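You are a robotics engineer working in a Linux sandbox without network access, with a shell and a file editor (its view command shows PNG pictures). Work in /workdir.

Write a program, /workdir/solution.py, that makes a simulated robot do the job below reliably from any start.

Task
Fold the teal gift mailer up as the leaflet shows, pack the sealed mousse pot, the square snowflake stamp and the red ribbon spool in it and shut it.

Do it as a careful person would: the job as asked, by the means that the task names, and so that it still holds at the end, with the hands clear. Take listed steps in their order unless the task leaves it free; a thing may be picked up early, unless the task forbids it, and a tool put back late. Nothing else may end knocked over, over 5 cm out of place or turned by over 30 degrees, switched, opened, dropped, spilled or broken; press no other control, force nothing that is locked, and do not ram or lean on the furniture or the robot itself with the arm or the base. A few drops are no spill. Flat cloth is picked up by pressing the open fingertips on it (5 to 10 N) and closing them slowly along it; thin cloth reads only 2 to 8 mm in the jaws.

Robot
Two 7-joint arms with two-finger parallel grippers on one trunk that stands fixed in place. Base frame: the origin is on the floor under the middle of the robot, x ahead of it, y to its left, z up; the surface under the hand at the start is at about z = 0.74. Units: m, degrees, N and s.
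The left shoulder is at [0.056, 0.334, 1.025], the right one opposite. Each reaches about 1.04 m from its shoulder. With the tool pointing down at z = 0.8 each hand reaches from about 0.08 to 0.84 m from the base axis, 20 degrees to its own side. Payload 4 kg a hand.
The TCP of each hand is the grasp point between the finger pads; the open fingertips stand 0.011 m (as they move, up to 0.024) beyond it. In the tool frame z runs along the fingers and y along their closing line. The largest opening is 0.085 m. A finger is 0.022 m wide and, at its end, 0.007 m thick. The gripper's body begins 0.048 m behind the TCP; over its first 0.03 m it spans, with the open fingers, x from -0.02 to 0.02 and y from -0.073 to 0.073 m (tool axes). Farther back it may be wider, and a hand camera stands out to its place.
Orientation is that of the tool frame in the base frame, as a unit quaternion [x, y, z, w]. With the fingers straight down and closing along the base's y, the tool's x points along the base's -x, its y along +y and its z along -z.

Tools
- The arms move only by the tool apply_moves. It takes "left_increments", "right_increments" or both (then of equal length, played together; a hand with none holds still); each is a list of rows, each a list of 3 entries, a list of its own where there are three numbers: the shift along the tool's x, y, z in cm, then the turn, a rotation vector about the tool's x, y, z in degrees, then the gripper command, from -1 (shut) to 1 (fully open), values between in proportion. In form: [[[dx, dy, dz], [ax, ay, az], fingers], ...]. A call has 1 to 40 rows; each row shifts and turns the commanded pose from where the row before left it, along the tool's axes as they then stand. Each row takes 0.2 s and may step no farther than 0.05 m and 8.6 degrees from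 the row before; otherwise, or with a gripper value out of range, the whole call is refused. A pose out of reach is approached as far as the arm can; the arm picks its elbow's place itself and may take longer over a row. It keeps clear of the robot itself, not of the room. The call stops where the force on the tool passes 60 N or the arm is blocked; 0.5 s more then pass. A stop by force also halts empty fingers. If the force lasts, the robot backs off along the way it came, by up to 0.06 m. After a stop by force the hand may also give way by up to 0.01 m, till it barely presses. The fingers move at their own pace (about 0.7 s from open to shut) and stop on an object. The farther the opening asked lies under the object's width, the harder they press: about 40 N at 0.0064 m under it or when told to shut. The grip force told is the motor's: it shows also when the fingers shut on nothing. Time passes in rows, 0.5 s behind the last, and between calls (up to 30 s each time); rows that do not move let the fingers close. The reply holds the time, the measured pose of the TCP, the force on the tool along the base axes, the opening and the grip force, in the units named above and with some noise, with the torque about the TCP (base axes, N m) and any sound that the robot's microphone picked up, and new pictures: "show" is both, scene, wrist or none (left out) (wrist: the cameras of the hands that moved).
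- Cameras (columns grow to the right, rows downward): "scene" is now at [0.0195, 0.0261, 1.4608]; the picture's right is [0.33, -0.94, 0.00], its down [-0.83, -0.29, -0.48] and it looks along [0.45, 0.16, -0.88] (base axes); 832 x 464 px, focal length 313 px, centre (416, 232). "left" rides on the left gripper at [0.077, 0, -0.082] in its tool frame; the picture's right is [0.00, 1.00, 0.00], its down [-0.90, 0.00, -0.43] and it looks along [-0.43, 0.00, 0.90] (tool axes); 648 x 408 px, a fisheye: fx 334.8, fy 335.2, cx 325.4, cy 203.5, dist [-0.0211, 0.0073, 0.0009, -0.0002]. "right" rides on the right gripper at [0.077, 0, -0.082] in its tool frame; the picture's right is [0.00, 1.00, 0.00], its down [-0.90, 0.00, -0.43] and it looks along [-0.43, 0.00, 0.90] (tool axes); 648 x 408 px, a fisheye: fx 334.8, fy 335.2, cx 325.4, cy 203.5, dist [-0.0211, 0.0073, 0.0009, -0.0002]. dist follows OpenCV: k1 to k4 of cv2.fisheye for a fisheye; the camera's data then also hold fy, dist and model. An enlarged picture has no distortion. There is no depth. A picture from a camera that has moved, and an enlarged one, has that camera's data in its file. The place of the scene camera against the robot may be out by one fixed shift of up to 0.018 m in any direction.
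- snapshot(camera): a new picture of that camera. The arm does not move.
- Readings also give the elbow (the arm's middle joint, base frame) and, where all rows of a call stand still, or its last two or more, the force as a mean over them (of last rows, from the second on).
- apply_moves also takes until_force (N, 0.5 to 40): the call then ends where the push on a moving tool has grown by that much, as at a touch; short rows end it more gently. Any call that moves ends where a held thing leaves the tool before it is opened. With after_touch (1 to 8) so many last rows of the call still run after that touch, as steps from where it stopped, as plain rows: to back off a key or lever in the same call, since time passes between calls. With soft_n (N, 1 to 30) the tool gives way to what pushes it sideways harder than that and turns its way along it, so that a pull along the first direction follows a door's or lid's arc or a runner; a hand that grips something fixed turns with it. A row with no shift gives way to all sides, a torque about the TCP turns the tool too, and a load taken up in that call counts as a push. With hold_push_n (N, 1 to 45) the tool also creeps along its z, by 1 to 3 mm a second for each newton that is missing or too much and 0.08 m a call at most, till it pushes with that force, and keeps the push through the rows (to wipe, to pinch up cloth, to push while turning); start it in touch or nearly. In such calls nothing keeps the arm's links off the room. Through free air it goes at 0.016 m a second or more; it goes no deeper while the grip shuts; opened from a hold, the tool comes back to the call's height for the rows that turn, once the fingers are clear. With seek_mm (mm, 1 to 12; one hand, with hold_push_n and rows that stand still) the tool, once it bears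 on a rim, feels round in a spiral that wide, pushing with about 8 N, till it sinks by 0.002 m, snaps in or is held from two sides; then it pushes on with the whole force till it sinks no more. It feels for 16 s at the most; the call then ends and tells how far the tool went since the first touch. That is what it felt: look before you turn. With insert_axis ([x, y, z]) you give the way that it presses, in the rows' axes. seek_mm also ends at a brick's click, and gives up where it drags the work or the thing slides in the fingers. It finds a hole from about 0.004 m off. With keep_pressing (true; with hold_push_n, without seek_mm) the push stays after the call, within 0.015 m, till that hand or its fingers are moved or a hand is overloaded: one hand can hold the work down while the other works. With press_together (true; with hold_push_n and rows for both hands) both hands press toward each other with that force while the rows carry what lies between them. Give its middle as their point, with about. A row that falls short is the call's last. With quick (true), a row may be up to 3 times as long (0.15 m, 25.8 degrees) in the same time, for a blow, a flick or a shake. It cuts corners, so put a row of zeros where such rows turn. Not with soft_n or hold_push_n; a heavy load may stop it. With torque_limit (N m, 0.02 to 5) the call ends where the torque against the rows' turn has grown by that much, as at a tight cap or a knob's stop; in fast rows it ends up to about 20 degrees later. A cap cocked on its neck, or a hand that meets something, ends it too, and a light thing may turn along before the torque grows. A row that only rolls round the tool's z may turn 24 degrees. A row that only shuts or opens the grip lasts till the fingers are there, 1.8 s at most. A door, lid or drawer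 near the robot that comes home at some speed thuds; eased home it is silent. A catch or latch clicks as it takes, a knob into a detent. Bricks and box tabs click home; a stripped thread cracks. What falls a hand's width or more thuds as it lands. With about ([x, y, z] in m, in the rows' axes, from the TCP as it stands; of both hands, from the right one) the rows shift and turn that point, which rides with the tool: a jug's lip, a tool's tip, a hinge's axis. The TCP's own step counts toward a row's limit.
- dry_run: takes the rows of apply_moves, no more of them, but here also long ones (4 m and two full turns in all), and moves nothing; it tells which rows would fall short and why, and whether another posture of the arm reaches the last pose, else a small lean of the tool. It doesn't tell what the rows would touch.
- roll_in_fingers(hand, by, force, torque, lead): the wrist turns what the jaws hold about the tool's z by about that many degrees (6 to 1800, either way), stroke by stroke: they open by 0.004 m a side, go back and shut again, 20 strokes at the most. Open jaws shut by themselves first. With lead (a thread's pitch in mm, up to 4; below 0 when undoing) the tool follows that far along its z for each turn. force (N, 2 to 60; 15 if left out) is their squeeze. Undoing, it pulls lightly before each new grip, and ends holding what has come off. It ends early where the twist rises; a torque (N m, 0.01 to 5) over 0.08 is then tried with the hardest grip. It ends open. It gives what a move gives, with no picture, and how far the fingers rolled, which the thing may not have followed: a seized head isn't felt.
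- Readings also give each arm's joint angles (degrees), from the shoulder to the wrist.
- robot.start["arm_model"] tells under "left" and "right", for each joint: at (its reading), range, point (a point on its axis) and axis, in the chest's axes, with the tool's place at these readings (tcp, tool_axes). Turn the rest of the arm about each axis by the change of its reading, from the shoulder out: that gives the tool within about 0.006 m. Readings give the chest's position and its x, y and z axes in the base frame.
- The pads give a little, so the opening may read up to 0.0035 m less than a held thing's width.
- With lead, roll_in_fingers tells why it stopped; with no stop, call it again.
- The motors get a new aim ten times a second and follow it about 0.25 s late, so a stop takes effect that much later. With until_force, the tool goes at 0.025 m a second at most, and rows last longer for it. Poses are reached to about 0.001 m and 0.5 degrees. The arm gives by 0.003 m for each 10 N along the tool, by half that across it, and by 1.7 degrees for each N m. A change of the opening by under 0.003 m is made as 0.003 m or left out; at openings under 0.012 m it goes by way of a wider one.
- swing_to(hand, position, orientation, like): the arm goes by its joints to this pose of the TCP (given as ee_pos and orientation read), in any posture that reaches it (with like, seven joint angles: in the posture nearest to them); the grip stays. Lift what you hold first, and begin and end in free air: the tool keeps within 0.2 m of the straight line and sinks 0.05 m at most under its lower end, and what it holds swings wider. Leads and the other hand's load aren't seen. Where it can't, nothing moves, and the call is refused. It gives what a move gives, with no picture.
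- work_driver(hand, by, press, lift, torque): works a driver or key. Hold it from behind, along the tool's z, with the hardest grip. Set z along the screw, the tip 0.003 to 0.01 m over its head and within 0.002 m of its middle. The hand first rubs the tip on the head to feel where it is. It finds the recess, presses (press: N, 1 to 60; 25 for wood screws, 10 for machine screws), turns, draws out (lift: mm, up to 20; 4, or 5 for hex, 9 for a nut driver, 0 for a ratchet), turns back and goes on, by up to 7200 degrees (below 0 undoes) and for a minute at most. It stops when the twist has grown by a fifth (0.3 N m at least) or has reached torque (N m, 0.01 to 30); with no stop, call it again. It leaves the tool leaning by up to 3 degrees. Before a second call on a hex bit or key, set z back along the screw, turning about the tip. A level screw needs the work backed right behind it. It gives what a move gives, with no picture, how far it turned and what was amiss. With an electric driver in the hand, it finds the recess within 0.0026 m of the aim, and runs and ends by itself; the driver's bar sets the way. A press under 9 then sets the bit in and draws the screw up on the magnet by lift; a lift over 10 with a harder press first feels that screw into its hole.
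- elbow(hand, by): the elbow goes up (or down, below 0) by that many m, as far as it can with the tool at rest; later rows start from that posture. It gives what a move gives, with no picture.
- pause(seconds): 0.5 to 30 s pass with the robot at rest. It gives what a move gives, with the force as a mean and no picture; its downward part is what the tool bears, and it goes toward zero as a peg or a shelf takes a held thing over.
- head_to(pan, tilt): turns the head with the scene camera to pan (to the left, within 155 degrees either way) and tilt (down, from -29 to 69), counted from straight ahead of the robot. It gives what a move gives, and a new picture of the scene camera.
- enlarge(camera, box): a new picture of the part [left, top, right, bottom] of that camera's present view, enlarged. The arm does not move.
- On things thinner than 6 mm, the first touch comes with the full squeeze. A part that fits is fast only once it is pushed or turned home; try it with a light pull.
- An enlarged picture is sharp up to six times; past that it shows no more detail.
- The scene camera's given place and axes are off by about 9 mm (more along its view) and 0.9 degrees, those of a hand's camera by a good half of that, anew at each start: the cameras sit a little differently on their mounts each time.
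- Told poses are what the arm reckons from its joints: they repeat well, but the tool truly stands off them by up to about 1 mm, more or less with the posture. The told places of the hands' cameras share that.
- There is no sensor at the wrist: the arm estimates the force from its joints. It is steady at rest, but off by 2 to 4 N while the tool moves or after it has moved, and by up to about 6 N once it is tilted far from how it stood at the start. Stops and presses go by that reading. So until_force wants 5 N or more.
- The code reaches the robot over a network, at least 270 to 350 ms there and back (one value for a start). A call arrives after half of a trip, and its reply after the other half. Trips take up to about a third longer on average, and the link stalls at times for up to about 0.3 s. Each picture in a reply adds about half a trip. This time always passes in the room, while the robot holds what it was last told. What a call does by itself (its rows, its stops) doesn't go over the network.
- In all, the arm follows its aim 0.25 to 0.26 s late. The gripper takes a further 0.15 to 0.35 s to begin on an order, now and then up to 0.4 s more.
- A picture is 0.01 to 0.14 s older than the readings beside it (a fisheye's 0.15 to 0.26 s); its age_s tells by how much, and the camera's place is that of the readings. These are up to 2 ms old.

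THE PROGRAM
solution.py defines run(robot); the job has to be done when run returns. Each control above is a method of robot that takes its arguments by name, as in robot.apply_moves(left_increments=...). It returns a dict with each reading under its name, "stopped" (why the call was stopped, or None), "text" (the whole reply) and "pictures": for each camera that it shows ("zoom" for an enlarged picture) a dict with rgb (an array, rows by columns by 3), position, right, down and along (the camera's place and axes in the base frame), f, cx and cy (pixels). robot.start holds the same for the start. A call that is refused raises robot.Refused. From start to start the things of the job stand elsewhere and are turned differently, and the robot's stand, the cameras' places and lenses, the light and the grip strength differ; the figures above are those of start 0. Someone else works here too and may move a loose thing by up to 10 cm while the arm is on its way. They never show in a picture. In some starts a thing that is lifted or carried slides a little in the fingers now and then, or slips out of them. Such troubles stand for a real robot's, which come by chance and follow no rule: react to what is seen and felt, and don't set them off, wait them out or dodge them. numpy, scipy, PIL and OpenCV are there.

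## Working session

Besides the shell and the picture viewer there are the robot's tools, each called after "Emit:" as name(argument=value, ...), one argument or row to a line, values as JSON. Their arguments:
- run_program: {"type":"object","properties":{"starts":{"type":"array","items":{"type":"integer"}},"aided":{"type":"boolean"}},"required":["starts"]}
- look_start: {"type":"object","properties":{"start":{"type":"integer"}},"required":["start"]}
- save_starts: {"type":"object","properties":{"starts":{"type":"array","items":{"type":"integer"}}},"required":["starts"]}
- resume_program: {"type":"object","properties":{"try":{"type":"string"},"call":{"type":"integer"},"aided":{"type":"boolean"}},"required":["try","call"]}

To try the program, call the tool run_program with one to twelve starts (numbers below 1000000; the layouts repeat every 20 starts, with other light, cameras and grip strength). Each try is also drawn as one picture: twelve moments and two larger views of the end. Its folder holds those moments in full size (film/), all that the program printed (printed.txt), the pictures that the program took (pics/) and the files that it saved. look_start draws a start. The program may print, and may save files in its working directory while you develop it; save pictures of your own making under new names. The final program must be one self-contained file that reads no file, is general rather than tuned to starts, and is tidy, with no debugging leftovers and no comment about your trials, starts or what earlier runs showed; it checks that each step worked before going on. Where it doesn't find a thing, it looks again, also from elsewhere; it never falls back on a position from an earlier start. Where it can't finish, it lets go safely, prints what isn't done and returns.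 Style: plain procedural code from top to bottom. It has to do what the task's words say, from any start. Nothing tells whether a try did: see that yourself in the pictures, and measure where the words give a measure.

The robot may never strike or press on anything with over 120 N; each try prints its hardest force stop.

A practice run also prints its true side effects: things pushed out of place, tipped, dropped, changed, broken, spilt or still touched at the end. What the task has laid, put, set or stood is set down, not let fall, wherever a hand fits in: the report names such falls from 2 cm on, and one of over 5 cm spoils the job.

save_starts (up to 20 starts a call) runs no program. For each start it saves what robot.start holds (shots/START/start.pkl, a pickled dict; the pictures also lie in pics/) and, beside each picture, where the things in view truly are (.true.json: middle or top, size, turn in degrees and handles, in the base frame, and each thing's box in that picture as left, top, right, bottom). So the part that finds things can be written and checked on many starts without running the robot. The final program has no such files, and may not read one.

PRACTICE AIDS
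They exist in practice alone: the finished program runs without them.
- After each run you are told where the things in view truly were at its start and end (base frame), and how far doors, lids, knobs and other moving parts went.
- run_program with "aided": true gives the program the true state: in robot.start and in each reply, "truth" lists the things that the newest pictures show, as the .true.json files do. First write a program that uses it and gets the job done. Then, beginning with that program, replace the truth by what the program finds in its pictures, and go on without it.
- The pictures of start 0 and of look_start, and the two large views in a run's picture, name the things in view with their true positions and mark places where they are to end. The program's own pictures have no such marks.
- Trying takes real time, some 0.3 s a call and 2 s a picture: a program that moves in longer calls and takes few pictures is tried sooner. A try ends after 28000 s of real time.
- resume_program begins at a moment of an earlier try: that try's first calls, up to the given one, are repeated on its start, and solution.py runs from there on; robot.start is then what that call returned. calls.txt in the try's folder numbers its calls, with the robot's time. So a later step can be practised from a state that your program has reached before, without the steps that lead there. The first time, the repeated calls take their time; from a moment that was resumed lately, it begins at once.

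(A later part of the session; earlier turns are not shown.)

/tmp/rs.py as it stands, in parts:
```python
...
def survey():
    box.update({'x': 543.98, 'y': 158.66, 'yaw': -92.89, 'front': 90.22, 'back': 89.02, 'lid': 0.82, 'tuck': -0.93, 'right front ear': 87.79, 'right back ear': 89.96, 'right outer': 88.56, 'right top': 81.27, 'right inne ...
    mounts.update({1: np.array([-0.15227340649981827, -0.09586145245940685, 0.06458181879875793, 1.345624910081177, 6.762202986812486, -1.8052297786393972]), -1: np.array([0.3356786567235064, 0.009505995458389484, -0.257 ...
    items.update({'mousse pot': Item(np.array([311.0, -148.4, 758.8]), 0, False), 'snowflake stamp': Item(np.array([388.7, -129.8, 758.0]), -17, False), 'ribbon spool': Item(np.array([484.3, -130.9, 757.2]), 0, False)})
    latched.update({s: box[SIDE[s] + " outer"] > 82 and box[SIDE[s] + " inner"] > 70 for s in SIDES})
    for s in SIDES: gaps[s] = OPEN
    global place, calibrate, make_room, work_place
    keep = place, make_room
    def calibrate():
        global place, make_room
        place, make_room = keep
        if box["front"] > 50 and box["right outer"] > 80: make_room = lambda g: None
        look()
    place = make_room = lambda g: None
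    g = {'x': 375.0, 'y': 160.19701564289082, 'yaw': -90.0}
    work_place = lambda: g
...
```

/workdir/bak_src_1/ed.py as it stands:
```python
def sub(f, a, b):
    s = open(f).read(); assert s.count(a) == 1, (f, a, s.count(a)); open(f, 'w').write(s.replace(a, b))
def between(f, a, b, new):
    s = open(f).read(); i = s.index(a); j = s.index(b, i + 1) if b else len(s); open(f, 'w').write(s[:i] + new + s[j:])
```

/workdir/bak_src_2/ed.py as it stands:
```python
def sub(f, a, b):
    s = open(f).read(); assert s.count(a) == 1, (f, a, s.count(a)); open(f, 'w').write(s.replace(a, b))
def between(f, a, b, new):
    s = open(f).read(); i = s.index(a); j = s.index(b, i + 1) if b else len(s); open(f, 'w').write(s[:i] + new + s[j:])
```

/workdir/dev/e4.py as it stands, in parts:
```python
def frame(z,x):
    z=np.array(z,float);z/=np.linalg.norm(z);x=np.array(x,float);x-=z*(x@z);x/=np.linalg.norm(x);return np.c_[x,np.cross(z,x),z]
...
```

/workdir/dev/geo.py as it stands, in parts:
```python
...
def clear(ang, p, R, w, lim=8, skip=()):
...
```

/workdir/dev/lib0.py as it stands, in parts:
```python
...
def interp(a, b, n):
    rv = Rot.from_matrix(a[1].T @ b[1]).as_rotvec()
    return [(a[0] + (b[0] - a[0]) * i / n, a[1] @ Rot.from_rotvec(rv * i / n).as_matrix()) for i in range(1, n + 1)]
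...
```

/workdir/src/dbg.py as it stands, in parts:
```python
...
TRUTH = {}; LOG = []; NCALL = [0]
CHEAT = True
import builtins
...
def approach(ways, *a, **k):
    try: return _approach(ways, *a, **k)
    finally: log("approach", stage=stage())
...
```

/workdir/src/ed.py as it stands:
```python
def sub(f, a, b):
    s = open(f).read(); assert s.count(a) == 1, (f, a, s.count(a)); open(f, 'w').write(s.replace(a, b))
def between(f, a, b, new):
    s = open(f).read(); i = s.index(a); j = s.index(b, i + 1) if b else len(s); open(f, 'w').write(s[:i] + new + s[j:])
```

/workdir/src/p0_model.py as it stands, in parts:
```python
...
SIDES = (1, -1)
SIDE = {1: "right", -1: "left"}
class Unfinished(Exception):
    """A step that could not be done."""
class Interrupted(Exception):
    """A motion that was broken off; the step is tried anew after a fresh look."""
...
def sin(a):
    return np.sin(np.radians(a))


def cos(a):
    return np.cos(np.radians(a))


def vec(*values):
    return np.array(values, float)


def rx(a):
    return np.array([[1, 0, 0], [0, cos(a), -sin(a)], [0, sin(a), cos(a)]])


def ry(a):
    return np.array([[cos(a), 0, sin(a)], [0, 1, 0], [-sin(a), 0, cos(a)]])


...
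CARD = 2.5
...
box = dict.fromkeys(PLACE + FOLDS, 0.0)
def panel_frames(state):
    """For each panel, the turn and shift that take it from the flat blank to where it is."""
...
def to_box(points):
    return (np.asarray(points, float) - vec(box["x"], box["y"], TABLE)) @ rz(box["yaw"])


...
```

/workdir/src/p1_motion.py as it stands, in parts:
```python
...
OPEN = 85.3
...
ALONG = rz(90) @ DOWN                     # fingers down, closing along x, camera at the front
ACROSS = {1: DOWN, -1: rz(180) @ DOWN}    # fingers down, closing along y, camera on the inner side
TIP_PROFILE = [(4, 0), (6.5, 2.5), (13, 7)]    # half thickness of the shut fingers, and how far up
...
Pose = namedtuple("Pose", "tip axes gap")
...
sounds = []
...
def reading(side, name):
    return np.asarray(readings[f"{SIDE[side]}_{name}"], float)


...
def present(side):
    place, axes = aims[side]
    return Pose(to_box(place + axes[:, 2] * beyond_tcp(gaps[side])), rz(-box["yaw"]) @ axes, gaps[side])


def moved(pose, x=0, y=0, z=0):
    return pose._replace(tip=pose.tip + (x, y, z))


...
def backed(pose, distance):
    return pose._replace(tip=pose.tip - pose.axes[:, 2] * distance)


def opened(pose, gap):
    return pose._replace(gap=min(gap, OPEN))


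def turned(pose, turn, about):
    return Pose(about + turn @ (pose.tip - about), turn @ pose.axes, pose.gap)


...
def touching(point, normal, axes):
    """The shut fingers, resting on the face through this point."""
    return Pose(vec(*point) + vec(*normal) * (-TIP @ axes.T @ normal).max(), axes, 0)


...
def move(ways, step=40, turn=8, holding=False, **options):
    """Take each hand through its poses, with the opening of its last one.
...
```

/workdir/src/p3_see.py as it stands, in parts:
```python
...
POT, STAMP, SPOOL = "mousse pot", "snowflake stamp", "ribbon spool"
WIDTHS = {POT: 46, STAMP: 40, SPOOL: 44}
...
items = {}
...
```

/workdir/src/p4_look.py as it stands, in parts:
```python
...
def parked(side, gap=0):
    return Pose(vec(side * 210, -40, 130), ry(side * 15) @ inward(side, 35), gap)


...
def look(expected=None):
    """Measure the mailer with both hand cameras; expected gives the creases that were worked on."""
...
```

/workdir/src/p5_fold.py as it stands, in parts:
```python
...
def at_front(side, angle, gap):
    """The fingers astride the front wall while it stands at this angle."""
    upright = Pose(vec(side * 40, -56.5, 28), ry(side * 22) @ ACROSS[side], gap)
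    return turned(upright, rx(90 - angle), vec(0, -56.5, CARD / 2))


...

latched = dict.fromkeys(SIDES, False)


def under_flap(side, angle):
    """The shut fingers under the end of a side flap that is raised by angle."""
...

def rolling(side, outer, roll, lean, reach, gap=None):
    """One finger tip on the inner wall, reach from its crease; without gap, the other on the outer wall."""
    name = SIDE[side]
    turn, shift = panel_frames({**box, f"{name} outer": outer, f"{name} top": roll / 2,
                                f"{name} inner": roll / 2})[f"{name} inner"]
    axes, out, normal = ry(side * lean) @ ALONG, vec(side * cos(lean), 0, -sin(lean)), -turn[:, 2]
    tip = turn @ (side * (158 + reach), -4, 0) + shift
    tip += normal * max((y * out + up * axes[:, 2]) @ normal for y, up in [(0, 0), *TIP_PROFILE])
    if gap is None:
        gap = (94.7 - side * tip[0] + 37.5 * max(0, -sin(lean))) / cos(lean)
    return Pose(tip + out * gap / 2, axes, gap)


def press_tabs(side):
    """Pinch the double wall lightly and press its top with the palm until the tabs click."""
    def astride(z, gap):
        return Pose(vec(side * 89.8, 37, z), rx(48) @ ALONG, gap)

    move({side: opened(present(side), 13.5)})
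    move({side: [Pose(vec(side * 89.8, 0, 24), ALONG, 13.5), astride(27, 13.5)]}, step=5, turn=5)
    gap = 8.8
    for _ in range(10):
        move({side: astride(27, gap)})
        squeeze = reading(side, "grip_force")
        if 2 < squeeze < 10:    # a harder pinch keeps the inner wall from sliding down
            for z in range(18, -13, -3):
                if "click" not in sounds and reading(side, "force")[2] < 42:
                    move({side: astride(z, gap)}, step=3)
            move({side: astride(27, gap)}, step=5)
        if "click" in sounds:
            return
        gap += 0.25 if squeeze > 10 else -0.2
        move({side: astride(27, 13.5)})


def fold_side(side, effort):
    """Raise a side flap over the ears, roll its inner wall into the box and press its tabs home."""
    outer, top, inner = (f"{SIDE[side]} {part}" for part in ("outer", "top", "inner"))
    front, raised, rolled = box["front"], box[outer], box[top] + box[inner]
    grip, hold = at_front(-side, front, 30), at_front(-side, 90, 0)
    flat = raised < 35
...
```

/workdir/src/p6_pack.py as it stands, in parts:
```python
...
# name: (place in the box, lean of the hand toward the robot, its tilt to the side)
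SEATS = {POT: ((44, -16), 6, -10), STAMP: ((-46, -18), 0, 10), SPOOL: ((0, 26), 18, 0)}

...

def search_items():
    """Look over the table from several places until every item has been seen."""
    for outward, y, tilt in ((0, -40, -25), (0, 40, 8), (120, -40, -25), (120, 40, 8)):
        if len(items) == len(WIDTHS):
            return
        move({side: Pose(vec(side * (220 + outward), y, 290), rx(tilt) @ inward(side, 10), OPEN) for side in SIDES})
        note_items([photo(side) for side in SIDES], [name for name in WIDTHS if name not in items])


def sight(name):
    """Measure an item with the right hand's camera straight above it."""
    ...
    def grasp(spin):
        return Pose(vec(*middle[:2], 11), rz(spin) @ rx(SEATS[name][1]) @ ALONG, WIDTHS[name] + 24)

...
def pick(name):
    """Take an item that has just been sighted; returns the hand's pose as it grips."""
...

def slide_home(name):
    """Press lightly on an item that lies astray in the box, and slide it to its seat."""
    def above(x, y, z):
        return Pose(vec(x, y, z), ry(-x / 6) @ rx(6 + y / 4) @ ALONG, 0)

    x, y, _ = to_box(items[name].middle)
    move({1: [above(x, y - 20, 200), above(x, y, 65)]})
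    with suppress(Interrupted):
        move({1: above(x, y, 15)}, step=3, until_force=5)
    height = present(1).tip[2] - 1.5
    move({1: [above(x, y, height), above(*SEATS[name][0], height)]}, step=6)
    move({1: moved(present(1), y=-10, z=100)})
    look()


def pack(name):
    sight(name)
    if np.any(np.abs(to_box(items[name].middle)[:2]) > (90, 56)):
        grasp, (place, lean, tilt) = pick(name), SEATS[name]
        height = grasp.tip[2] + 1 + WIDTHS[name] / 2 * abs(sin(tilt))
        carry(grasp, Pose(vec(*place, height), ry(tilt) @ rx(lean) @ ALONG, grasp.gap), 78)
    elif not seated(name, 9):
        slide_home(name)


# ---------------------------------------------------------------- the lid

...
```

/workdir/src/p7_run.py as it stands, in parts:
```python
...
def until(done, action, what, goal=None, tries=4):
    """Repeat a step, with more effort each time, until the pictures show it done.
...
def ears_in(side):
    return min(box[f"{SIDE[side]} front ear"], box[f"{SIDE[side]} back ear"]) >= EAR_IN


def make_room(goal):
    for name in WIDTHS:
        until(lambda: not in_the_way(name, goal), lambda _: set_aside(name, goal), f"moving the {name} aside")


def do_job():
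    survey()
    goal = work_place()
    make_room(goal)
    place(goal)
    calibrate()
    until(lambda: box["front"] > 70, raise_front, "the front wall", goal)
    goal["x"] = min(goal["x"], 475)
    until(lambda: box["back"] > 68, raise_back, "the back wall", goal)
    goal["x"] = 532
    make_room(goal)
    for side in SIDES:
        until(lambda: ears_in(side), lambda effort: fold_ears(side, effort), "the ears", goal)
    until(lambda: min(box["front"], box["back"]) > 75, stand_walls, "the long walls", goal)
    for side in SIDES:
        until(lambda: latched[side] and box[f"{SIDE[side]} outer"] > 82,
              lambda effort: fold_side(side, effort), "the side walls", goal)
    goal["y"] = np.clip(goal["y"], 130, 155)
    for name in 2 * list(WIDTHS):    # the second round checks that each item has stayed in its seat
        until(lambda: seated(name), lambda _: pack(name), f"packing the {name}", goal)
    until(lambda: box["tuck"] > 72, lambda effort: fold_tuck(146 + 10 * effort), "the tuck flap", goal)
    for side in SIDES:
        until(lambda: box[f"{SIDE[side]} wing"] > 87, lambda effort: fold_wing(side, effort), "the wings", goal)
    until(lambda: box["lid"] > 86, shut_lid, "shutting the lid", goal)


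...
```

```bash
cd /workdir/src; cat > /tmp/e1.py <<'EOF'
from ed import *
sub('p5_fold.py', 'latched = dict.fromkeys(SIDES, False)\n', 'rolled = dict.fromkeys(SIDES, False)\nlatched = dict.fromkeys(SIDES, False)\n')
between('p5_fold.py', 'def rolling(', None, '''def rolling(side, outer, roll, lean, reach, gap=None):
    """One finger tip on the inner wall, reach from its crease; without gap, the other on the outer wall."""
    name = SIDE[side]
    turn, shift = panel_frames({**box, f"{name} outer": outer, f"{name} top": roll / 2,
                                f"{name} inner": roll / 2})[f"{name} inner"]
    axes, out, normal = ry(side * lean) @ ALONG, vec(side * cos(lean), 0, -sin(lean)), -turn[:, 2]
    tip = turn @ (side * (158 + reach), -4, 0) + shift
    tip += normal * max((y * out + up * axes[:, 2]) @ normal for y, up in [(0, 0), *TIP_PROFILE])
    if gap is None:
        gap = (94.7 - side * tip[0] + 37.5 * max(0, -sin(lean))) / cos(lean)
    return Pose(tip + out * gap / 2, axes, gap)


def astride_side(side, z, gap):
    return Pose(vec(side * 89.8, -4, z), ALONG, gap)


def hold_front(side, start):
    """Bring one hand to the start of its work on a side wall, and grip the front wall with the other."""
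    grip = at_front(-side, box["front"], 30)
    approach({-side: [parked(-side), backed(grip, 110), backed(grip, 50)],
              side: [parked(side), moved(backed(start, 50), z=60), backed(start, 50)]})
    move({-side: grip, side: start}, step=15)
    move({-side: opened(grip, 0)})


def set_front_upright(side):
    hold = at_front(-side, 90, 0)
    move({-side: moved(hold, z=-3)}, step=6)
    if present(-side).tip[2] > hold.tip[2] + 6 or reading(-side, "force")[2] > 18:
        raise Interrupted("the mailer has slid in the fingers")


def raise_flap(side, effort):
    """Tip the whole mailer so that the flat side flap leaves the table, and lift it from below."""
    hold_front(side, moved(under_flap(side, 15), x=side * 22))
    tipped = turned(at_front(-side, box["front"] - 5, 0), ry(-side * 4.5), at_front(-side, 90, 0).tip)
    move({-side: moved(tipped, z=15 + 3 * effort)}, step=6, holding=True)
    move({side: under_flap(side, 15)}, step=10)
    set_front_upright(side)
    move({side: [under_flap(side, angle) for angle in range(20, 80, 10)]}, step=12)
    move({side: rolling(side, 65, 8, 35, 44, 57)}, step=10)
    move({side: [rolling(side, angle, roll, 35, np.interp(roll, (30, 90), (44, 36)), 57)
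                 for angle, roll in ((80, 12), *((91, roll) for roll in range(15, 91, 15)))]}, step=10)


def raise_curled(side):
    """Take a side wall that has sprung open again between the fingers, and stand it up."""
    def around(angle, spare):
        pose = rolling(side, 90, 105, 27, 37)
        return turned(opened(pose, pose.gap + spare), ry(side * (90 - angle)), vec(side * 93.2, 0, CARD / 2))

    raised = max(box[f"{SIDE[side]} outer"], 50)
    hold_front(side, around(raised, 18))
    set_front_upright(side)
    move({side: [around(angle, 0) for angle in np.linspace(raised, 90, 6)]}, step=6, turn=4)


def roll_in(side):
    """From 150 degrees on the inner finger slides upward, which lifts the tabs over the base."""
    for roll, lean, reach in ((105, 27, 37), (120, 15, 40), (135, 0, 45), (150, -8, 47), (160, -5, 45),
                              (170, 0, 43), (180, 2, 42)):
        move({side: rolling(side, 90, roll, lean, reach)}, step=3, turn=2)


def press_tabs(side):
    """Pinch the double wall lightly and press its top with the palm until the tabs click."""
    def leaning(z, gap):
        return Pose(vec(side * 89.8, 37, z), rx(48) @ ALONG, gap)

    move({side: opened(present(side), 13.5)})
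    move({side: [astride_side(side, 24, 13.5), leaning(27, 13.5)]}, step=5, turn=5)
    gap = 8.8
    for _ in range(10):
        move({side: leaning(27, gap)})
        squeeze = reading(side, "grip_force")
        if 2 < squeeze < 10:    # a harder pinch keeps the inner wall from sliding down
            for z in range(18, -13, -3):
                if "click" not in sounds and reading(side, "force")[2] < 42:
                    move({side: leaning(z, gap)}, step=3)
            move({side: leaning(27, gap)}, step=5)
        if "click" in sounds:
            return
        gap += 0.25 if squeeze > 10 else -0.2
        move({side: leaning(27, 13.5)})


def fold_side(side, effort):
    """Raise a side flap over the ears, roll its inner wall into the box and press its tabs home."""
    name = SIDE[side]
    sounds.clear()
    if not rolled[side]:
        raise_flap(side, effort)
        roll_in(side)
    elif box[f"{name} outer"] < 82:
        raise_curled(side)
        roll_in(side)
    else:
        hold_front(side, astride_side(side, 24, 30))
        set_front_upright(side)
    rolled[side] = True
    box.update({f"{name} top": 81, f"{name} inner": 99, f"{name} front ear": 90, f"{name} back ear": 90})
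    if "click" not in sounds:
        press_tabs(side)
    latched[side] = "click" in sounds
    loose = at_front(-side, 90, 30)
    move({side: opened(present(side), 30), -side: loose})
    move({side: [astride_side(side, 40, 30), astride_side(side, 100, 30), parked(side, 30)],
          -side: [backed(loose, 70), parked(-side, 30)]}, step=30)
    look({f"{name} outer": 90, "front": 89, "back": 89})
''')
between('p6_pack.py', 'def slide_home(', 'def pack(', '''def slide_home(name):
    """Press lightly on an item that lies astray in the box and slide it to its seat, holding the box still."""
    place = to_box(items[name].middle)[:2]
    above = Pose(vec(*place + (0, 10), 70), ry(6) @ rx(22) @ ALONG, 0)
    hold = touching((-90, 0, 61), (0, 0, 1), ry(-60) @ ACROSS[-1])
    approach({1: [backed(above, 130), above], -1: [moved(hold, -50, 0, 70), moved(hold, z=12)]})
    move({-1: moved(hold, z=-8)}, step=4)
    with suppress(Interrupted):
        move({1: moved(above, z=-50)}, step=3, until_force=5)
    press = moved(present(1), z=-3)
    move({1: [press, moved(press, *SEATS[name][0] - place)]}, step=6)
    move({1: backed(present(1), 100), -1: moved(hold, -30, 0, 70)})
    look()


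''')
sub('p7_run.py', '''    until(lambda: min(box["front"], box["back"]) > 75, stand_walls, "the long walls", goal)
    for side in SIDES:
        until(lambda: latched[side] and box[f"{SIDE[side]} outer"] > 82,
              lambda effort: fold_side(side, effort), "the side walls", goal)
''', '''    for side in SIDES:
        until(lambda: latched[side] and box[f"{SIDE[side]} outer"] > 82,
              lambda effort: build_side(side, effort), "the side walls", goal)
''')
sub('p7_run.py', 'def make_room(', '''def build_side(side, effort):
    until(lambda: min(box["front"], box["back"]) > 75.5 + 2 * rolled[side], stand_walls, "the long walls")
    fold_side(side, effort)


def make_room(''')
sub('rs.py', '''    for s in SIDES: gaps''', '''    rolled.update(latched)
    for s in SIDES: gaps''')
EOF
PYTHONPATH=. python3 /tmp/e1.py; sed -i 's/^CHEAT = True/CHEAT = False/' dbg.py; sed -n 1,68p fake.py | cut -c1-220
```

```text
"""kinematic stand-in: python3 fake.py x y yaw [gx gy]; checks IK, hand-hand and hand-card clearances"""
import sys, glob, traceback, numpy as np
sys.path.insert(0, "/workdir/dev"); import geo, kin
from scipy.spatial.transform import Rotation as Rot
G = {}
for f in sorted(glob.glob("/workdir/src/p[0-7]_*.py")): exec(compile(open(f).read(), f, "exec"), G)
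A = [float(v) for v in sys.argv[1:] if v[0] != "@"]; OPT = [v[1:] for v in sys.argv[1:] if v[0] == "@"]; box = G["box"]
GN = {n: (n if " " not in n else n[0].upper() + {"front ear": "fear", "back ear": "bear"}.get(n.split(" ", 1)[1], n.split(" ", 1)[1])) for n in G["FOLDS"]}
BUSY = dict(drag_blank="base outer top inner", shift_box="front", raise_front="front base fear", raise_back="back lid wing tuck bear base outer top inner", fold_ears="fear bear base", stand_walls="front wing base", fold_
_IK = kin.ik
class Fake:
    class Refused(Exception): pass
    def __init__(s):
        s.t = 0; s.n = 0; s.q = dict(left=np.array([-42.2, 27.1, -71.6, 89.4, 25.9, 82.3, 148.9]), right=np.array([-1.0, 34.0, -40.3, 77.1, 21.7, 76.7, 140.7]))
        s.p = {h: kin.fk(h, s.q[h]) for h in s.q}; s.w = dict(left=0.0853, right=0.0853); s.start = s.reply(); s.worst = {}
    def reply(s):
        r = dict(t=s.t, stopped=None, text="", pictures={})
        for h in s.q: r.update({h + "_ee_pos": list(s.p[h][0]), h + "_orientation": Rot.from_matrix(s.p[h][1]).as_quat(), h + "_force": np.zeros(3), h + "_gripper_width": s.w[h], h + "_grip_force": 10, h + "_elbow": kin.
        return r
    def pause(s, seconds): s.n += 1; s.t += seconds; return s.reply()
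    def elbow(s, hand, by):
        s.n += 1; s.t += 2; q = s.q[hand]; z0 = kin.fk(hand, q, True)[2][3][2]; y0 = kin.fk(hand, q, True)[2][3][1]
        for i in range(80):
            P, T, pts, axs = kin.fk(hand, q, True); n = np.linalg.svd(np.r_[np.cross(axs, P - pts).T, axs.T])[2][-1]
            q2 = max((q + n * 3, q - n * 3), key=lambda q: kin.fk(hand, q, True)[2][3][2])
            if kin.margin(q2) < 2 or kin.fk(hand, q2, True)[2][3][2] < pts[3][2] + 2e-4 or pts[3][2] > z0 + by: break
            q = _IK(hand, *s.p[hand], q2, 10)[0]
        s.q[hand] = q
        if "el" in OPT: print("   elbow", [f.name + ":" + str(f.lineno) for f in traceback.extract_stack() if f.filename.startswith("/workdir/src/p")][-4], round(y0 * 1000), "->", round(kin.fk(hand, q, True)[2][3][1] * 1
        return s.reply()
    def swing_to(s, hand, position, orientation, like):
        s.p[hand] = (np.array(position), Rot.from_quat(orientation).as_matrix()); s.q[hand], e = kin.ik(hand, *s.p[hand], like); return s.reply()
    def apply_moves(s, **k):
        s.n += 1; B = geo.Rz(box["yaw"]); c = np.array([box["x"], box["y"], 740]); bad = {}
        fr = [f for f in traceback.extract_stack() if f.filename.startswith("/workdir/src/p") and f.name not in ("move", "call", "approach", "<lambda>")][-1]
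        ang = {GN[n]: box[n] for n in GN}; skip = [n for n in geo.PAN if any(n.endswith(b) for b in BUSY.get(fr.name, "").split())]
        rows = {h: k[h + "_increments"] for h in s.q if h + "_increments" in k}; N = len(next(iter(rows.values())))
        for i in range(N):
            for h, rr in rows.items():
                d, a, g = rr[i]; p, R = s.p[h]; assert np.linalg.norm(d) <= 5 and np.linalg.norm(a) <= 8.6 and -1 <= g <= 1
                s.p[h] = (p + R @ np.array(d) / 100, R @ Rot.from_rotvec(np.radians(a)).as_matrix())
                s.w[h] += np.clip((g + 1) / 2 * 0.0853 - s.w[h], -0.024, 0.024) * (i > 0 or N == 1)
                s.q[h], e = kin.ik(h, *s.p[h], s.q[h], 10); P = kin.fk(h, s.q[h], True)[2]
                wr = np.linalg.norm(P[5] - P[1]) * 1000
                if e > 2e-3: bad[h + " IK"] = (i, round(e * 1000), s.q[h].round().tolist())
                elif not 255 < wr < 725: bad[h + " reach"] = (i, round(wr))
            if "ik" in OPT: continue
            Q = {h: (B.T @ (s.p[h][0] * 1000 + s.p[h][1][:, 2] * G["beyond_tcp"](s.w[h] * 1000) - c), B.T @ s.p[h][1], s.w[h] * 1000) for h in s.q}
            for h in rows:
                if Q[h][0][2] > 260 or fr.name == "drag_blank": continue
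                for kk, v in geo.clear(ang, *Q[h], lim=3, skip=skip).items():
                    if kk.startswith(("pad", "fol")) and kk.endswith("table"): continue
                    if v < bad.get(h + " " + kk, (0, 99))[1]: bad[h + " " + kk] = (i, v)
            if np.linalg.norm(Q["left"][0] - Q["right"][0]) < 300:
                d = geo.between(Q["left"], Q["right"])
                if d < bad.get("hands", (0, 15))[1]: bad["hands"] = (i, d)
        for h, rr in rows.items(): s.w[h] = (rr[-1][2] + 1) / 2 * 0.0853
        s.t += N * 0.2 + 0.9
        if bad: print(f"!! {fr.name}:{fr.lineno} ({N} rows): {bad}")
        return s.reply()
def survey():
    _ = G["find_blank"]; G["find_blank"] = lambda v: (dict(box, x=A[0], y=A[1], yaw=A[2]), 1); r = _survey(); G["find_blank"] = lambda v: (dict(box), 1); return r
_survey = G["survey"]; gx, gy = A[3:5] or (450, 140); G["room"]["edge"] = gx - 170
G["items"].update({G["POT"]: (np.array([gx - 110, gy - 300, 752.]), 0), G["STAMP"]: (np.array([gx, gy - 310, 752.]), 30), G["SPOOL"]: (np.array([gx + 130, gy - 290, 752.]), 0)})
DONE = set(); _pack = G["pack"]
G.update(survey=survey, photo=lambda s: None, map_room=lambda v: None, note_items=lambda v: None, sounds=type("S", (list,), dict(__contains__=lambda s, k: rob.n % 7 == 0 or sys._getframe(1).f_code.co_name == "fold_side" 
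         work_place=lambda: dict(box, x=gx, y=gy, yaw=-90), find_item=lambda v, n, a, r: (a, G["SEEN"][n][1]))
rob = Fake(); G["run"](rob); print("calls", rob.n, "time", round(rob.t))
```

```bash
cd /workdir/src; python3 - <<'EOF'
from ed import *
sub('rs.py', "def survey():\n", "_ears_in = ears_in\ndef ears_in(s): return any(rolled.values()) or _ears_in(s)\ndef survey():\n")
EOF
cat > /tmp/ex.py <<'EOF'
DROPS = {POT: [(10, -26)], STAMP: [(-8, -20)], SPOOL: [(-35, 28)]}
_carry = carry
def carry(grasp, rest, height):
    name = inspect.stack()[1].frame.f_locals["name"]
    if DROPS[name]:
        x, y = DROPS[name].pop(0); at = grasp._replace(tip=vec(x, y, 89), axes=rx(14) @ ALONG)
        move({1: [moved(grasp, z=78), at, moved(at, z=-25)]}, step=30); move({1: opened(moved(at, z=-25), at.gap + 10)}); raise Interrupted("dev drop")
    _carry(grasp, rest, height)
def fold_tuck(most): raise Unfinished("test")
_find_item2 = find_item
def find_item(view, name, around, radius):
    global QUIET
    QUIET = True; r = _find_item2(view, name, around, radius); QUIET = False; return r
EOF
EXTRA=/tmp/ex.py python3 rs.py 51 15 191
```

```text
built 543.98 158.66
```

Emit:
resume_program(
  try="051_start15",
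  call=191,
  aided=true,
)

```text
start 15: the program ran to its end; ended at 636 s after 101 calls; force stops 0; side effects: sealed mousse pot was let fall 5 cm into its place; square snowflake stamp was let fall 5 cm into its place; picture: runs/055_start15/film.png
truly, at the start (base frame, m): teal gift mailer middle [0.403, 0.125, 0.741], turned -99.0 degrees; sealed mousse pot middle [0.315, -0.146, 0.752], turned -93.0 degrees; teal gift mailer inside top [0.407, 0.125, 0.743], turned -99.0 degrees; square snowflake stamp middle [0.387, -0.13, 0.752], turned -108.0 degrees; red ribbon spool middle [0.484, -0.128, 0.751], turned -106.0 degrees; teal gift mailer left back ear middle [0.504, 0.225, 0.741], turned to 0.0 degrees (shut 90.0, open 0.0); teal gift mailer left outer wall middle [0.422, 0.246, 0.741], turned to -0.0 degrees (shut 90.0, open 0.0); teal gift mailer left wall top middle [0.428, 0.278, 0.741], turned to 0.0 degrees (shut 90.0, open 0.0); teal gift mailer left inner wall middle [0.433, 0.31, 0.741], turned to 0.0 degrees (shut 90.0, open 0.0); teal gift mailer left lid wing middle [0.588, 0.2, 0.741], turned to 0.0 degrees (shut 90.0, open 0.0); teal gift mailer back wall middle [0.487, 0.112, 0.741], turned to -0.0 degrees (shut 90.0, open 0.0); teal gift mailer left front ear middle [0.338, 0.252, 0.741], turned to -0.0 degrees (shut 90.0, open 0.0); teal gift mailer lid middle [0.57, 0.098, 0.741], turned to -0.0 degrees (shut 90.0, open 0.0); teal gift mailer front wall middle [0.319, 0.139, 0.741], turned to 0.0 degrees (shut 90.0, open 0.0); teal gift mailer tuck flap middle [0.649, 0.085, 0.741], turned to -0.0 degrees (shut 90.0, open 0.0); teal gift mailer right back ear middle [0.468, -0.001, 0.741], turned to 0.0 degrees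 (shut 90.0, open 0.0)
truly, at the end (base frame, m): teal gift mailer middle [0.539, 0.145, 0.741], turned -92.0 degrees; sealed mousse pot middle [0.52, 0.106, 0.756], turned -77.0 degrees; teal gift mailer inside top [0.543, 0.145, 0.743], turned -92.0 degrees; square snowflake stamp middle [0.526, 0.153, 0.755], turned -100.0 degrees; red ribbon spool middle [0.484, -0.128, 0.751], turned -106.0 degrees; teal gift mailer right lid wing middle [0.59, 0.039, 0.855], turned to 3.3 degrees (shut 90.0, open 0.0); teal gift mailer left lid wing middle [0.6, 0.246, 0.855], turned to 1.3 degrees (shut 90.0, open 0.0); teal gift mailer tuck flap middle [0.596, 0.143, 0.935], turned to -0.3 degrees (shut 90.0, open 0.0); teal gift mailer lid middle [0.596, 0.143, 0.854], turned to 0.2 degrees (shut 90.0, open 0.0); teal gift mailer right wall top middle [0.535, 0.055, 0.8], turned to 82.9 degrees (shut 90.0, open 0.0); teal gift mailer left wall top middle [0.542, 0.235, 0.8], turned to 81.3 degrees (shut 90.0, open 0.0); teal gift mailer right outer wall middle [0.534, 0.052, 0.771], turned to 89.6 degrees (shut 90.0, open 0.0); teal gift mailer right inner wall middle [0.535, 0.059, 0.772], turned to 96.4 degrees (shut 90.0, open 0.0); teal gift mailer left outer wall middle [0.543, 0.238, 0.771], turned to 89.6 degrees (shut 90.0, open 0.0); teal gift mailer left inner wall middle [0.542, 0.231, 0.772], turned to 97.9 degrees (shut 90.0, open 0.0); teal gift mailer right front ear middle [0.503, 0.056, 0.769], turned to 89.5 degrees (shut 90.0, open 0.0)
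truly, parts that move: teal gift mailer left back ear turns from 90 (shut) to 0 (open) degrees: 0 at the start, 0 to 89.5 on the way, 89.5 at the end; teal gift mailer left outer wall turns from 90 (shut) to 0 (open) degrees: -0 at the start, -0 to 90.1 on the way, 89.6 at the end; teal gift mailer left wall top turns from 90 (shut) to 0 (open) degrees: 0 at the start, 0 to 81.3 on the way, 81.3 at the end; teal gift mailer left inner wall turns from 90 (shut) to 0 (open) degrees: 0 at the start, 0 to 98.8 on the way, 97.9 at the end; teal gift mailer left lid wing turns from 90 (shut) to 0 (open) degrees: 0 at the start, 0 to 1.4 on the way, 1.3 at the end; teal gift mailer back wall turns from 90 (shut) to 0 (open) degrees: -0 at the start, -0 to 89.5 on the way, 89.5 at the end; teal gift mailer left front ear turns from 90 (shut) to 0 (open) degrees: -0 at the start, -0 to 89.6 on the way, 89.6 at the end; teal gift mailer lid turns from 90 (shut) to 0 (open) degrees: -0 at the start, -0 to 0.2 on the way, 0.2 at the end
[194 t437] calibrate  x=542 y=159 yaw=-93 Rw=3 Rt=83 Lt=80 Ro=90 Lo=90 Ri=96 Li=99 Lfe=90 Rfe=90 err[1.8 -0.6 -0.0]  
   packed mouss [ 315.2 -213.4] (array([  9.8, -25.7,  16. ]), 0)
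Starting anew on packing the mousse pot: dev drop
[208 t463] until  Lbe=90 err[1.4 -0.2 -0.1] Rfe-4 
  !stop 215 stopped in row 16 (right hand): the force on the tool changed by as much as was asked; the
[220 t489] slide_home  y=156 Rbe=90 err[1.6 -0.1 -0.1] Rfe-4 
   packed mouss [ 36.6 -17.5] (array([ 41.2, -17.8,  16. ]), 0)
   packed snowf [ 294.4 -140.9] (array([ 255.5, -193. ,   12. ]), 0)
Starting anew on packing the snowflake stamp: the snowflake stamp has moved
[230 t505] until   err[1.6 -0.2 -0.1] Lfe-4 Rfe-4 
   packed snowf [ 249.9 -200.9] (array([ -8.1, -14.4,  15. ]), 0)
Starting anew on packing the snowflake stamp: dev drop
[244 t533] until   err[1.9 -0.2 -0.1] Lfe-4 Rfe-4 
  !stop 251 stopped in row 15 (right hand): the force on the tool changed by as much as was asked; the
[256 t560] slide_home  y=153 err[1.9 -0.3 -0.1] Rfe-4 
   packed snowf [ -3.9 -14.2] (array([ -7.2, -14.6,  15. ]), 0)
  !stop 263 stopped in row 16 (right hand): the force on the tool changed by as much as was asked; the
[268 t586] slide_home  x=540 y=151 err[1.8 -0.4 -0.0] Rfe-4 
   packed snowf [ -4.2 -13.9] (array([ -7.7, -14.6,  15. ]), 0)
  !stop 275 stopped in row 15 (right hand): the force on the tool changed by as much as was asked; the
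[280 t610] slide_home  y=148 err[1.5 -0.2 -0.0] Rfe-4 
   packed snowf [ -3.9 -14. ] (array([ -8.5, -14.6,  15. ]), 0)
  !stop 287 stopped in row 16 (right hand): the force on the tool changed by as much as was asked; the
[292 t635] slide_home  x=539 y=145 err[1.6 -0.2 -0.1] Lfe-4 
   packed snowf [  0.6 -13.9] (array([ -7.6, -14.6,  15. ]), 0)
Not done: packing the snowflake stamp
```

```bash
cd /workdir/runs/055_start15; grep "slide_home" trace.txt | head -14 | cut -c1-200
```

```text
slide_home 214 l[-90.1 0.3 62.4] F[-1 2 -2] w0.0/19 | y=157 mou[ 12. -25. 16.]t0
slide_home 215 STOP stopped in row 16 (right hand): the force on the tool changed by as mu r[ 10.3 -15 32.2] F[-1 2 1] w0.0/22 | Rbe=90
slide_home 216 r[41.8 -7.4 32.1] F[-2 2 3] w0.0/22 | mou[ 44. -18. 15.]t0
slide_home 217 r[ 53.5 -44 121.3] F[-3 1 -1] w0.0/22 l[-120.9 0.7 139.9] F[ 1 2 -2] w0.0/16 | 
slide_home 250 l[-89.8 0.3 63 ] F[-0 1 -2] w0.0/24 | y=154 mou[ 44. -18. 16.]t0 sno[ -5. -15. 15.]t0
slide_home 251 STOP stopped in row 15 (right hand): the force on the tool changed by as mu r[-8.1 -4.8 30.9] F[-1 4 2] w0.0/24 | 
slide_home 252 r[-46.2 -8.9 27.3] F[-2 3 0] w0.0/24 | 
slide_home 253 r[-36.7 -45.6 120 ] F[-1 1 -0] w0.0/24 l[-120.4 1.1 139.9] F[-1 1 -3] w0.0/23 | 
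slide_home 262 l[-90 0.6 63.1] F[-1 3 -1] w0.0/20 | y=151 mou[ 43. -18. 16.]t0 sno[ -5. -15. 15.]t0
slide_home 263 STOP stopped in row 16 (right hand): the force on the tool changed by as mu r[-6.8 -4.6 31.1] F[-1 3 0] w0.0/24 | 
slide_home 264 r[-46.1 -8.6 27.9] F[-1 2 -0] w0.0/24 | x=540
slide_home 265 r[-35.4 -46.1 119.4] F[-0 1 -1] w0.0/24 l[-119.9 1.1 141.1] F[-2 1 -3] w0.0/24 | 
slide_home 274 l[-90.3 0.3 62.5] F[ 0 1 -0] w0.0/19 | y=149 mou[ 43. -18. 16.]t0 sno[ -6. -14. 15.]t0
slide_home 275 STOP stopped in row 15 (right hand): the force on the tool changed by as mu r[-7.6 -4.6 31.1] F[-0 1 2] w0.0/16 | 
```

```bash
cd /workdir/src; cat > /tmp/e2.py <<'EOF'
from ed import *
between('p6_pack.py', 'def slide_home(', '# ---------------------------------------------------------------- the lid', '''def slide_home(name):
    """Press lightly on an item that lies astray in the box, and slide it to its seat."""
    place = to_box(items[name].middle)[:2]
    above = Pose(vec(*place + (0, 10), 70), rx(22) @ ALONG, 0)
    slides[name] += 1
    move({1: [backed(above, 130), above]})
    with suppress(Interrupted):
        move({1: moved(above, z=-50)}, step=3, until_force=5)
    press = moved(present(1), z=-3)
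    move({1: [press, moved(press, *SEATS[name][0] - place)]}, step=6)
    move({1: backed(present(1), 100)})
    look()


def pack(name):
    sight(name)
    if not inside(name):
        grasp, (place, lean, tilt) = pick(name), SEATS[name]
        height = grasp.tip[2] + 1 + WIDTHS[name] / 2 * abs(sin(tilt))
        carry(grasp, Pose(vec(*place, height), ry(tilt) @ rx(lean) @ ALONG, grasp.gap), 78)
    elif not seated(name, 9):
        slide_home(name)


''')
between('p6_pack.py', 'SEATS = {', 'def search_items', '''SEATS = {STAMP: ((46, -18), 0, -10), POT: ((-44, -16), 6, 10), SPOOL: ((0, 26), 18, 0)}

slides = dict.fromkeys(SEATS, 0)


def inside(name):
    return name in items and np.all(np.abs(to_box(items[name].middle)[:2]) < (85, 52))


def seated(name, within):
    return np.linalg.norm(to_box(items[name].middle)[:2] - SEATS[name][0]) < within


def packed(name):
    """An item that won't slide to its seat may stay where it lies in the box."""
    return inside(name) and (seated(name, 13) or slides[name] >= 2)


''')
sub('p7_run.py', '''    for name in 2 * list(WIDTHS):    # the second round checks that each item has stayed in its seat
        until(lambda: seated(name),''', '''    for name in 2 * list(SEATS):    # the second round checks that each item has stayed in its seat
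        until(lambda: packed(name),''')
EOF
PYTHONPATH=. python3 /tmp/e2.py
cat > /tmp/ex.py <<'EOF'
DROPS = {POT: [(-12, -24)], STAMP: [], SPOOL: [(25, 28)]}
_carry = carry
def carry(grasp, rest, height):
    name = inspect.stack()[1].frame.f_locals["name"]
    if DROPS[name]:
        x, y = DROPS[name].pop(0); at = grasp._replace(tip=vec(x, y, 89), axes=rx(16) @ ALONG)
        move({1: [moved(grasp, z=78), at, moved(at, z=-25)]}, step=30); move({1: opened(moved(at, z=-25), at.gap + 10)}); raise Interrupted("dev drop")
    _carry(grasp, rest, height)
def fold_tuck(most): raise Unfinished("test")
_find_item2 = find_item
def find_item(view, name, around, radius):
    global QUIET
    QUIET = True; r = _find_item2(view, name, around, radius); QUIET = False; return r
_press_tabs, _roll_in = press_tabs, roll_in
SKIP = {1: 1, -1: 1}
def press_tabs(side):
    SKIP[side] -= 1
    if SKIP[side] < 0: _press_tabs(side)
    else: move({side: opened(present(side), present(side).gap + 6)})
def roll_in(side):
    if side == -1 and SKIP[side] > 0:
        for roll, lean, reach in ((105, 27, 37), (120, 15, 40), (135, 0, 45), (150, -8, 47), (160, -5, 45)):
            move({side: rolling(side, 90, roll, lean, reach)}, step=3, turn=2)
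    else: _roll_in(side)
EOF
EXTRA=/tmp/ex.py python3 rs.py 51 11 151
```

```text
built 537.82 129.78
```

Emit:
resume_program(
  try="051_start11",
  call=151,
  aided=true,
)

```text
start 11: the program ran to its end; ended at 425 s after 39 calls; force stops 0; side effects: none; picture: runs/056_start11/film.png
truly, at the start (base frame, m): teal gift mailer middle [0.501, 0.08, 0.741], turned -137.0 degrees; sealed mousse pot middle [0.426, -0.239, 0.752], turned -80.0 degrees; teal gift mailer inside top [0.504, 0.077, 0.743], turned -137.0 degrees; square snowflake stamp middle [0.538, -0.203, 0.752], turned -69.0 degrees; red ribbon spool middle [0.67, -0.24, 0.751], turned -97.0 degrees; teal gift mailer back wall middle [0.56, 0.017, 0.741], turned to -0.0 degrees (shut 90.0, open 0.0); teal gift mailer left outer wall middle [0.591, 0.164, 0.741], turned to -0.0 degrees (shut 90.0, open 0.0); teal gift mailer front wall middle [0.443, 0.142, 0.741], turned to 0.0 degrees (shut 90.0, open 0.0); teal gift mailer left back ear middle [0.642, 0.097, 0.741], turned to 0.0 degrees (shut 90.0, open 0.0); teal gift mailer left wall top middle [0.614, 0.186, 0.741], turned to 0.0 degrees (shut 90.0, open 0.0); teal gift mailer left front ear middle [0.527, 0.22, 0.741], turned to -0.0 degrees (shut 90.0, open 0.0); teal gift mailer left inner wall middle [0.637, 0.207, 0.741], turned to 0.0 degrees (shut 90.0, open 0.0); teal gift mailer right outer wall middle [0.412, -0.004, 0.741], turned to -0.0 degrees (shut 90.0, open 0.0); teal gift mailer lid middle [0.617, -0.044, 0.741], turned to -0.0 degrees (shut 90.0, open 0.0); teal gift mailer right back ear middle [0.475, -0.06, 0.741], turned to 0.0 degrees (shut 90.0, open 0.0); teal gift mailer left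 lid wing middle [0.693, 0.026, 0.741], turned to 0.0 degrees (shut 90.0, open 0.0)
truly, at the end (base frame, m): teal gift mailer middle [0.465, 0.032, 0.797], turned -102.0 degrees; sealed mousse pot middle [0.426, -0.239, 0.752], turned -80.0 degrees; teal gift mailer inside top [0.467, 0.031, 0.793], turned -102.0 degrees; square snowflake stamp middle [0.538, -0.203, 0.752], turned -69.0 degrees; red ribbon spool middle [0.67, -0.24, 0.751], turned -97.0 degrees; teal gift mailer front wall middle [0.478, 0.029, 0.863], turned to 80.4 degrees (shut 90.0, open 0.0); teal gift mailer right front ear middle [0.467, -0.062, 0.839], turned to 87.4 degrees (shut 90.0, open 0.0); teal gift mailer right inner wall middle [0.505, -0.083, 0.811], turned to 63.0 degrees (shut 90.0, open 0.0); teal gift mailer right wall top middle [0.484, -0.104, 0.808], turned to 37.7 degrees (shut 90.0, open 0.0); teal gift mailer left front ear middle [0.505, 0.113, 0.839], turned to 94.9 degrees (shut 90.0, open 0.0); teal gift mailer right outer wall middle [0.463, -0.081, 0.802], turned to 52.3 degrees (shut 90.0, open 0.0); teal gift mailer left inner wall middle [0.508, 0.214, 0.797], turned to 0.9 degrees (shut 90.0, open 0.0); teal gift mailer left wall top middle [0.499, 0.183, 0.797], turned to 1.2 degrees (shut 90.0, open 0.0); teal gift mailer right back ear middle [0.485, -0.066, 0.766], turned to 86.6 degrees (shut 90.0, open 0.0); teal gift mailer right lid wing middle [0.566, -0.096, 0.743], turned to 4.3 degrees (shut 90.0, open 0.0); teal gift mailer lid middle [0.588, 0.005, 0.742], turned to -0.4 degrees (shut 90.0, open 0.0)
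truly, parts that move: teal gift mailer back wall turns from 90 (shut) to 0 (open) degrees: -0 at the start, -0 to 92.1 on the way, 80.5 at the end; teal gift mailer left outer wall turns from 90 (shut) to 0 (open) degrees: -0 at the start, -0 to 2.4 on the way, 1.2 at the end; teal gift mailer front wall turns from 90 (shut) to 0 (open) degrees: 0 at the start, 0 to 137.3 on the way, 80.4 at the end; teal gift mailer left back ear turns from 90 (shut) to 0 (open) degrees: 0 at the start, -1 to 158.5 on the way, 92.3 at the end; teal gift mailer left wall top turns from 90 (shut) to 0 (open) degrees: 0 at the start, 0 to 1.2 on the way, 1.2 at the end; teal gift mailer left front ear turns from 90 (shut) to 0 (open) degrees: -0 at the start, -5.3 to 163.8 on the way, 94.9 at the end; teal gift mailer left inner wall turns from 90 (shut) to 0 (open) degrees: 0 at the start, 0 to 0.9 on the way, 0.9 at the end; teal gift mailer right outer wall turns from 90 (shut) to 0 (open) degrees: -0 at the start, -0 to 90.5 on the way, 52.3 at the end
[154 t341] calibrate  x=538 y=130 yaw=-92 Rw=5 Rbe=90 Lbe=92 Lfe=95 Rfe=93 err[-0.3 -0.3 0.3]  
[184 t397] fold_side FAILED x=481 y=27 yaw=-106 Rbe=87 Rfe=87 Ri=63 F=80 Rt=38 Ro=52 err[56.8 102.5 14.8] Ri+36 F+9 Rt+43 Ro+38 el-448
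[184 t397] fold_side FAILED  err[56.8 102.5 14.8] Ri+36 F+9 Rt+43 Ro+38 
[187 t411] fold_side FAILED x=476 y=30 yaw=-102 err[62.2 100.0 10.6] Ri+36 F+9 Rt+43 Ro+38 
[187 t411] fold_side FAILED  err[62.2 100.0 10.6] Ri+36 F+9 Rt+43 Ro+38 
[190 t424] fold_side FAILED x=481 y=27 yaw=-106 err[56.8 102.5 14.8] Ri+36 F+9 Rt+43 Ro+38 
[190 t424] fold_side FAILED  err[56.8 102.5 14.8] Ri+36 F+9 Rt+43 Ro+38 
Not done: the mailer is lost from sight
```

```bash
cd /workdir/runs/056_start11; tail -n 16 trace.txt | cut -c1-200
```

```text
raise_flap 169 r[75.3 -4.3 48.2] F[-1 1 2] w56.8/1 | Rbe=93 Ri=18 Rt=71 Ro=88
roll_in 170 STOP stopped in row 5 (right hand): the held thing left the tool; the comma r[73.6 -3.9 46.6] F[1 2 2] w48.0/1 | Rbe=100 Ri=25 Ro=90
roll_in 171 r[73.4 -3.6 45.4] F[1 1 3] w48.0/1 | Ri=27
roll_in 172 r[74.2 -3.1 38.6] F[0 0 4] w43.2/1 | Rbe=97 Ri=52 Rt=65
roll_in 173 r[75.8 -3.2 31.8] F[1 0 4] w39.5/1 | Rbe=95 Ri=70 Rt=64
roll_in 174 STOP stopped in row 4 (right hand): the held thing left the tool; the comma r[81 -3.2 24 ] F[-0 -1 0] w38.5/2 | Ri=87 Rt=60
roll_in 175 r[81 -3.2 24.2] F[-0 -1 -1] w38.5/1 | 
roll_in 176 r[83.9 -3.6 21.7] F[ 0 -0 2] w28.8/2 | Rbe=93 Ri=98
roll_in 177 r[86.3 -3.6 19.4] F[2 1 4] w18.5/4 | Rbe=90 Ri=108
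roll_in 178 r[89.8 -3.3 18 ] F[ 2 -0 1] w12.0/13 | Rfe=90 Ri=115 B=81
press_tabs 179 r[89.3 -3.9 16.9] F[-1 -0 -1] w15.5/1 | Rt=56
fold_side 180 r[89.8 -3.6 17.7] F[ 1 0 -0] w29.5/1 l[-39.8 -55 31.1] F[-0 -1 -0] w30.0/0 | y=121 Ri=99 F=81 Lo=0 Ro=88
fold_side 181 r[209.8 -40.1 130.2] F[-0 1 -2] w30.0/1 l[-209.7 -37.6 133.4] F[-1 -0 0] w30.0/0 | x=482 y=9 yaw=-105 Ri=94 Rt=51
look 182 r[174 44.8 270.1] F[0 3 0] w85.3/0 l[-174.8 35.7 273.3] F[-1 -1 -2] w85.3/0 | y=27 Rbe=87 Rfe=87 Ri=63 Rt=38 Ro=52
look 185 r[174.6 -14.5 301.4] F[ 1 2 -1] w85.3/0 l[-174.3 -25.1 300.6] F[ 1 -2 2] w85.3/0 | x=476 y=30 yaw=-102
look 188 r[172.5 74.6 328.1] F[1 2 0] w85.3/0 l[-177.6 65.9 329 ] F[-0 -2 1] w85.3/0 | x=481 y=27 yaw=-106
```

View /workdir/runs/056_start11/film.png

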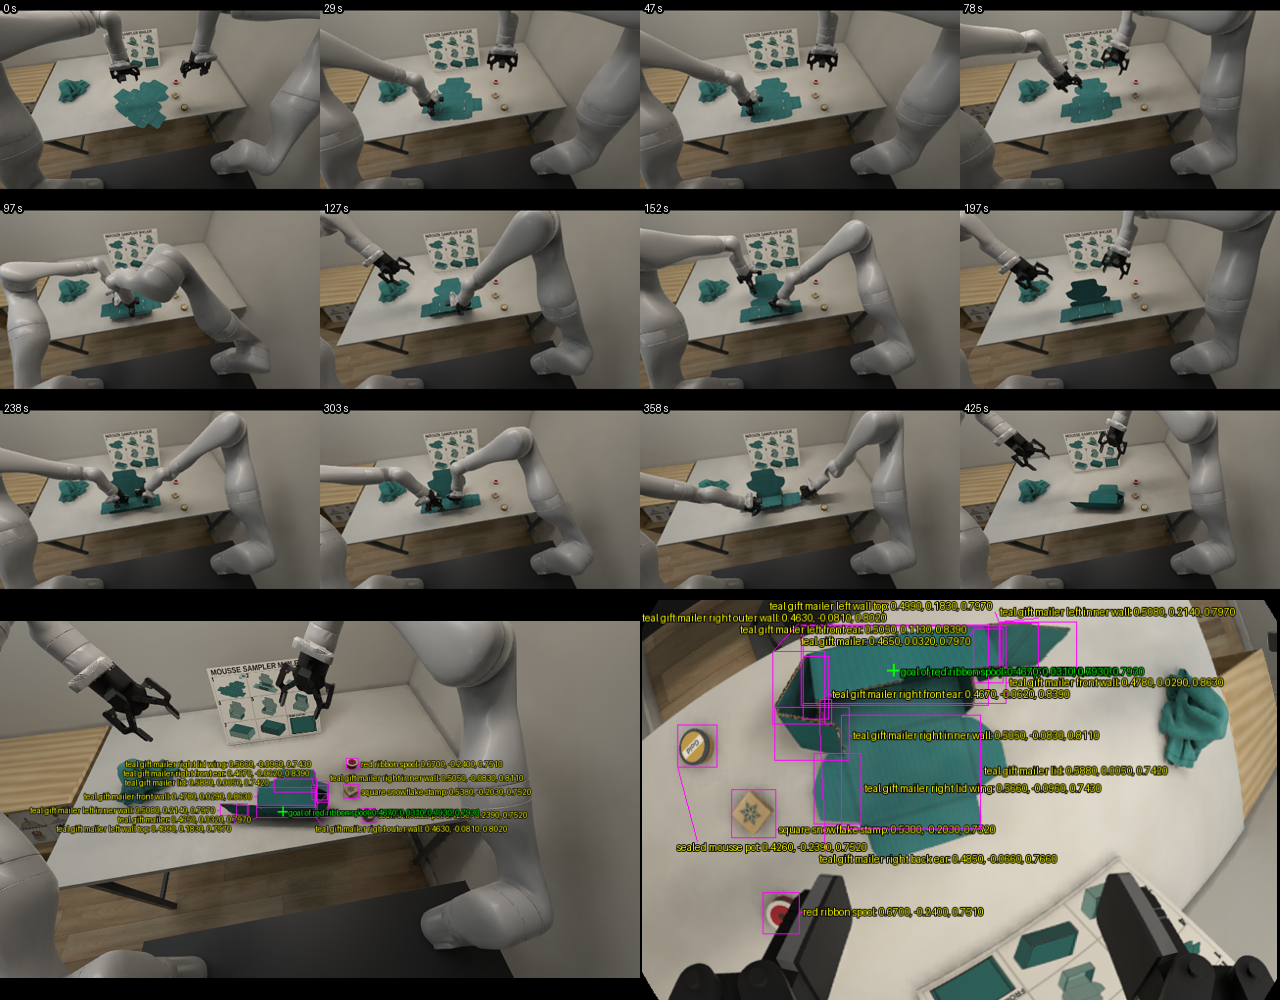

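```bash
cd /workdir/src; python3 - <<'EOF'
from ed import *
between('p5_fold.py', '    loose = at_front(-side, 90, 30)\n', '    look({f"{name} outer"', '''    gap = 30 if latched[side] else OPEN    # a wall that springs open must not catch in the fingers
    move({side: opened(present(side), gap)})
    move({side: [astride_side(side, 40, gap), astride_side(side, 115, gap)]}, step=20)
    loose = at_front(-side, 90, 30)
    move({-side: loose})
    move({side: parked(side, gap), -side: [backed(loose, 70), parked(-side, 30)]}, step=30)
''')
EOF
EXTRA=/tmp/ex.py python3 rs.py 51 11 151
```

```text
built 537.82 129.78
```

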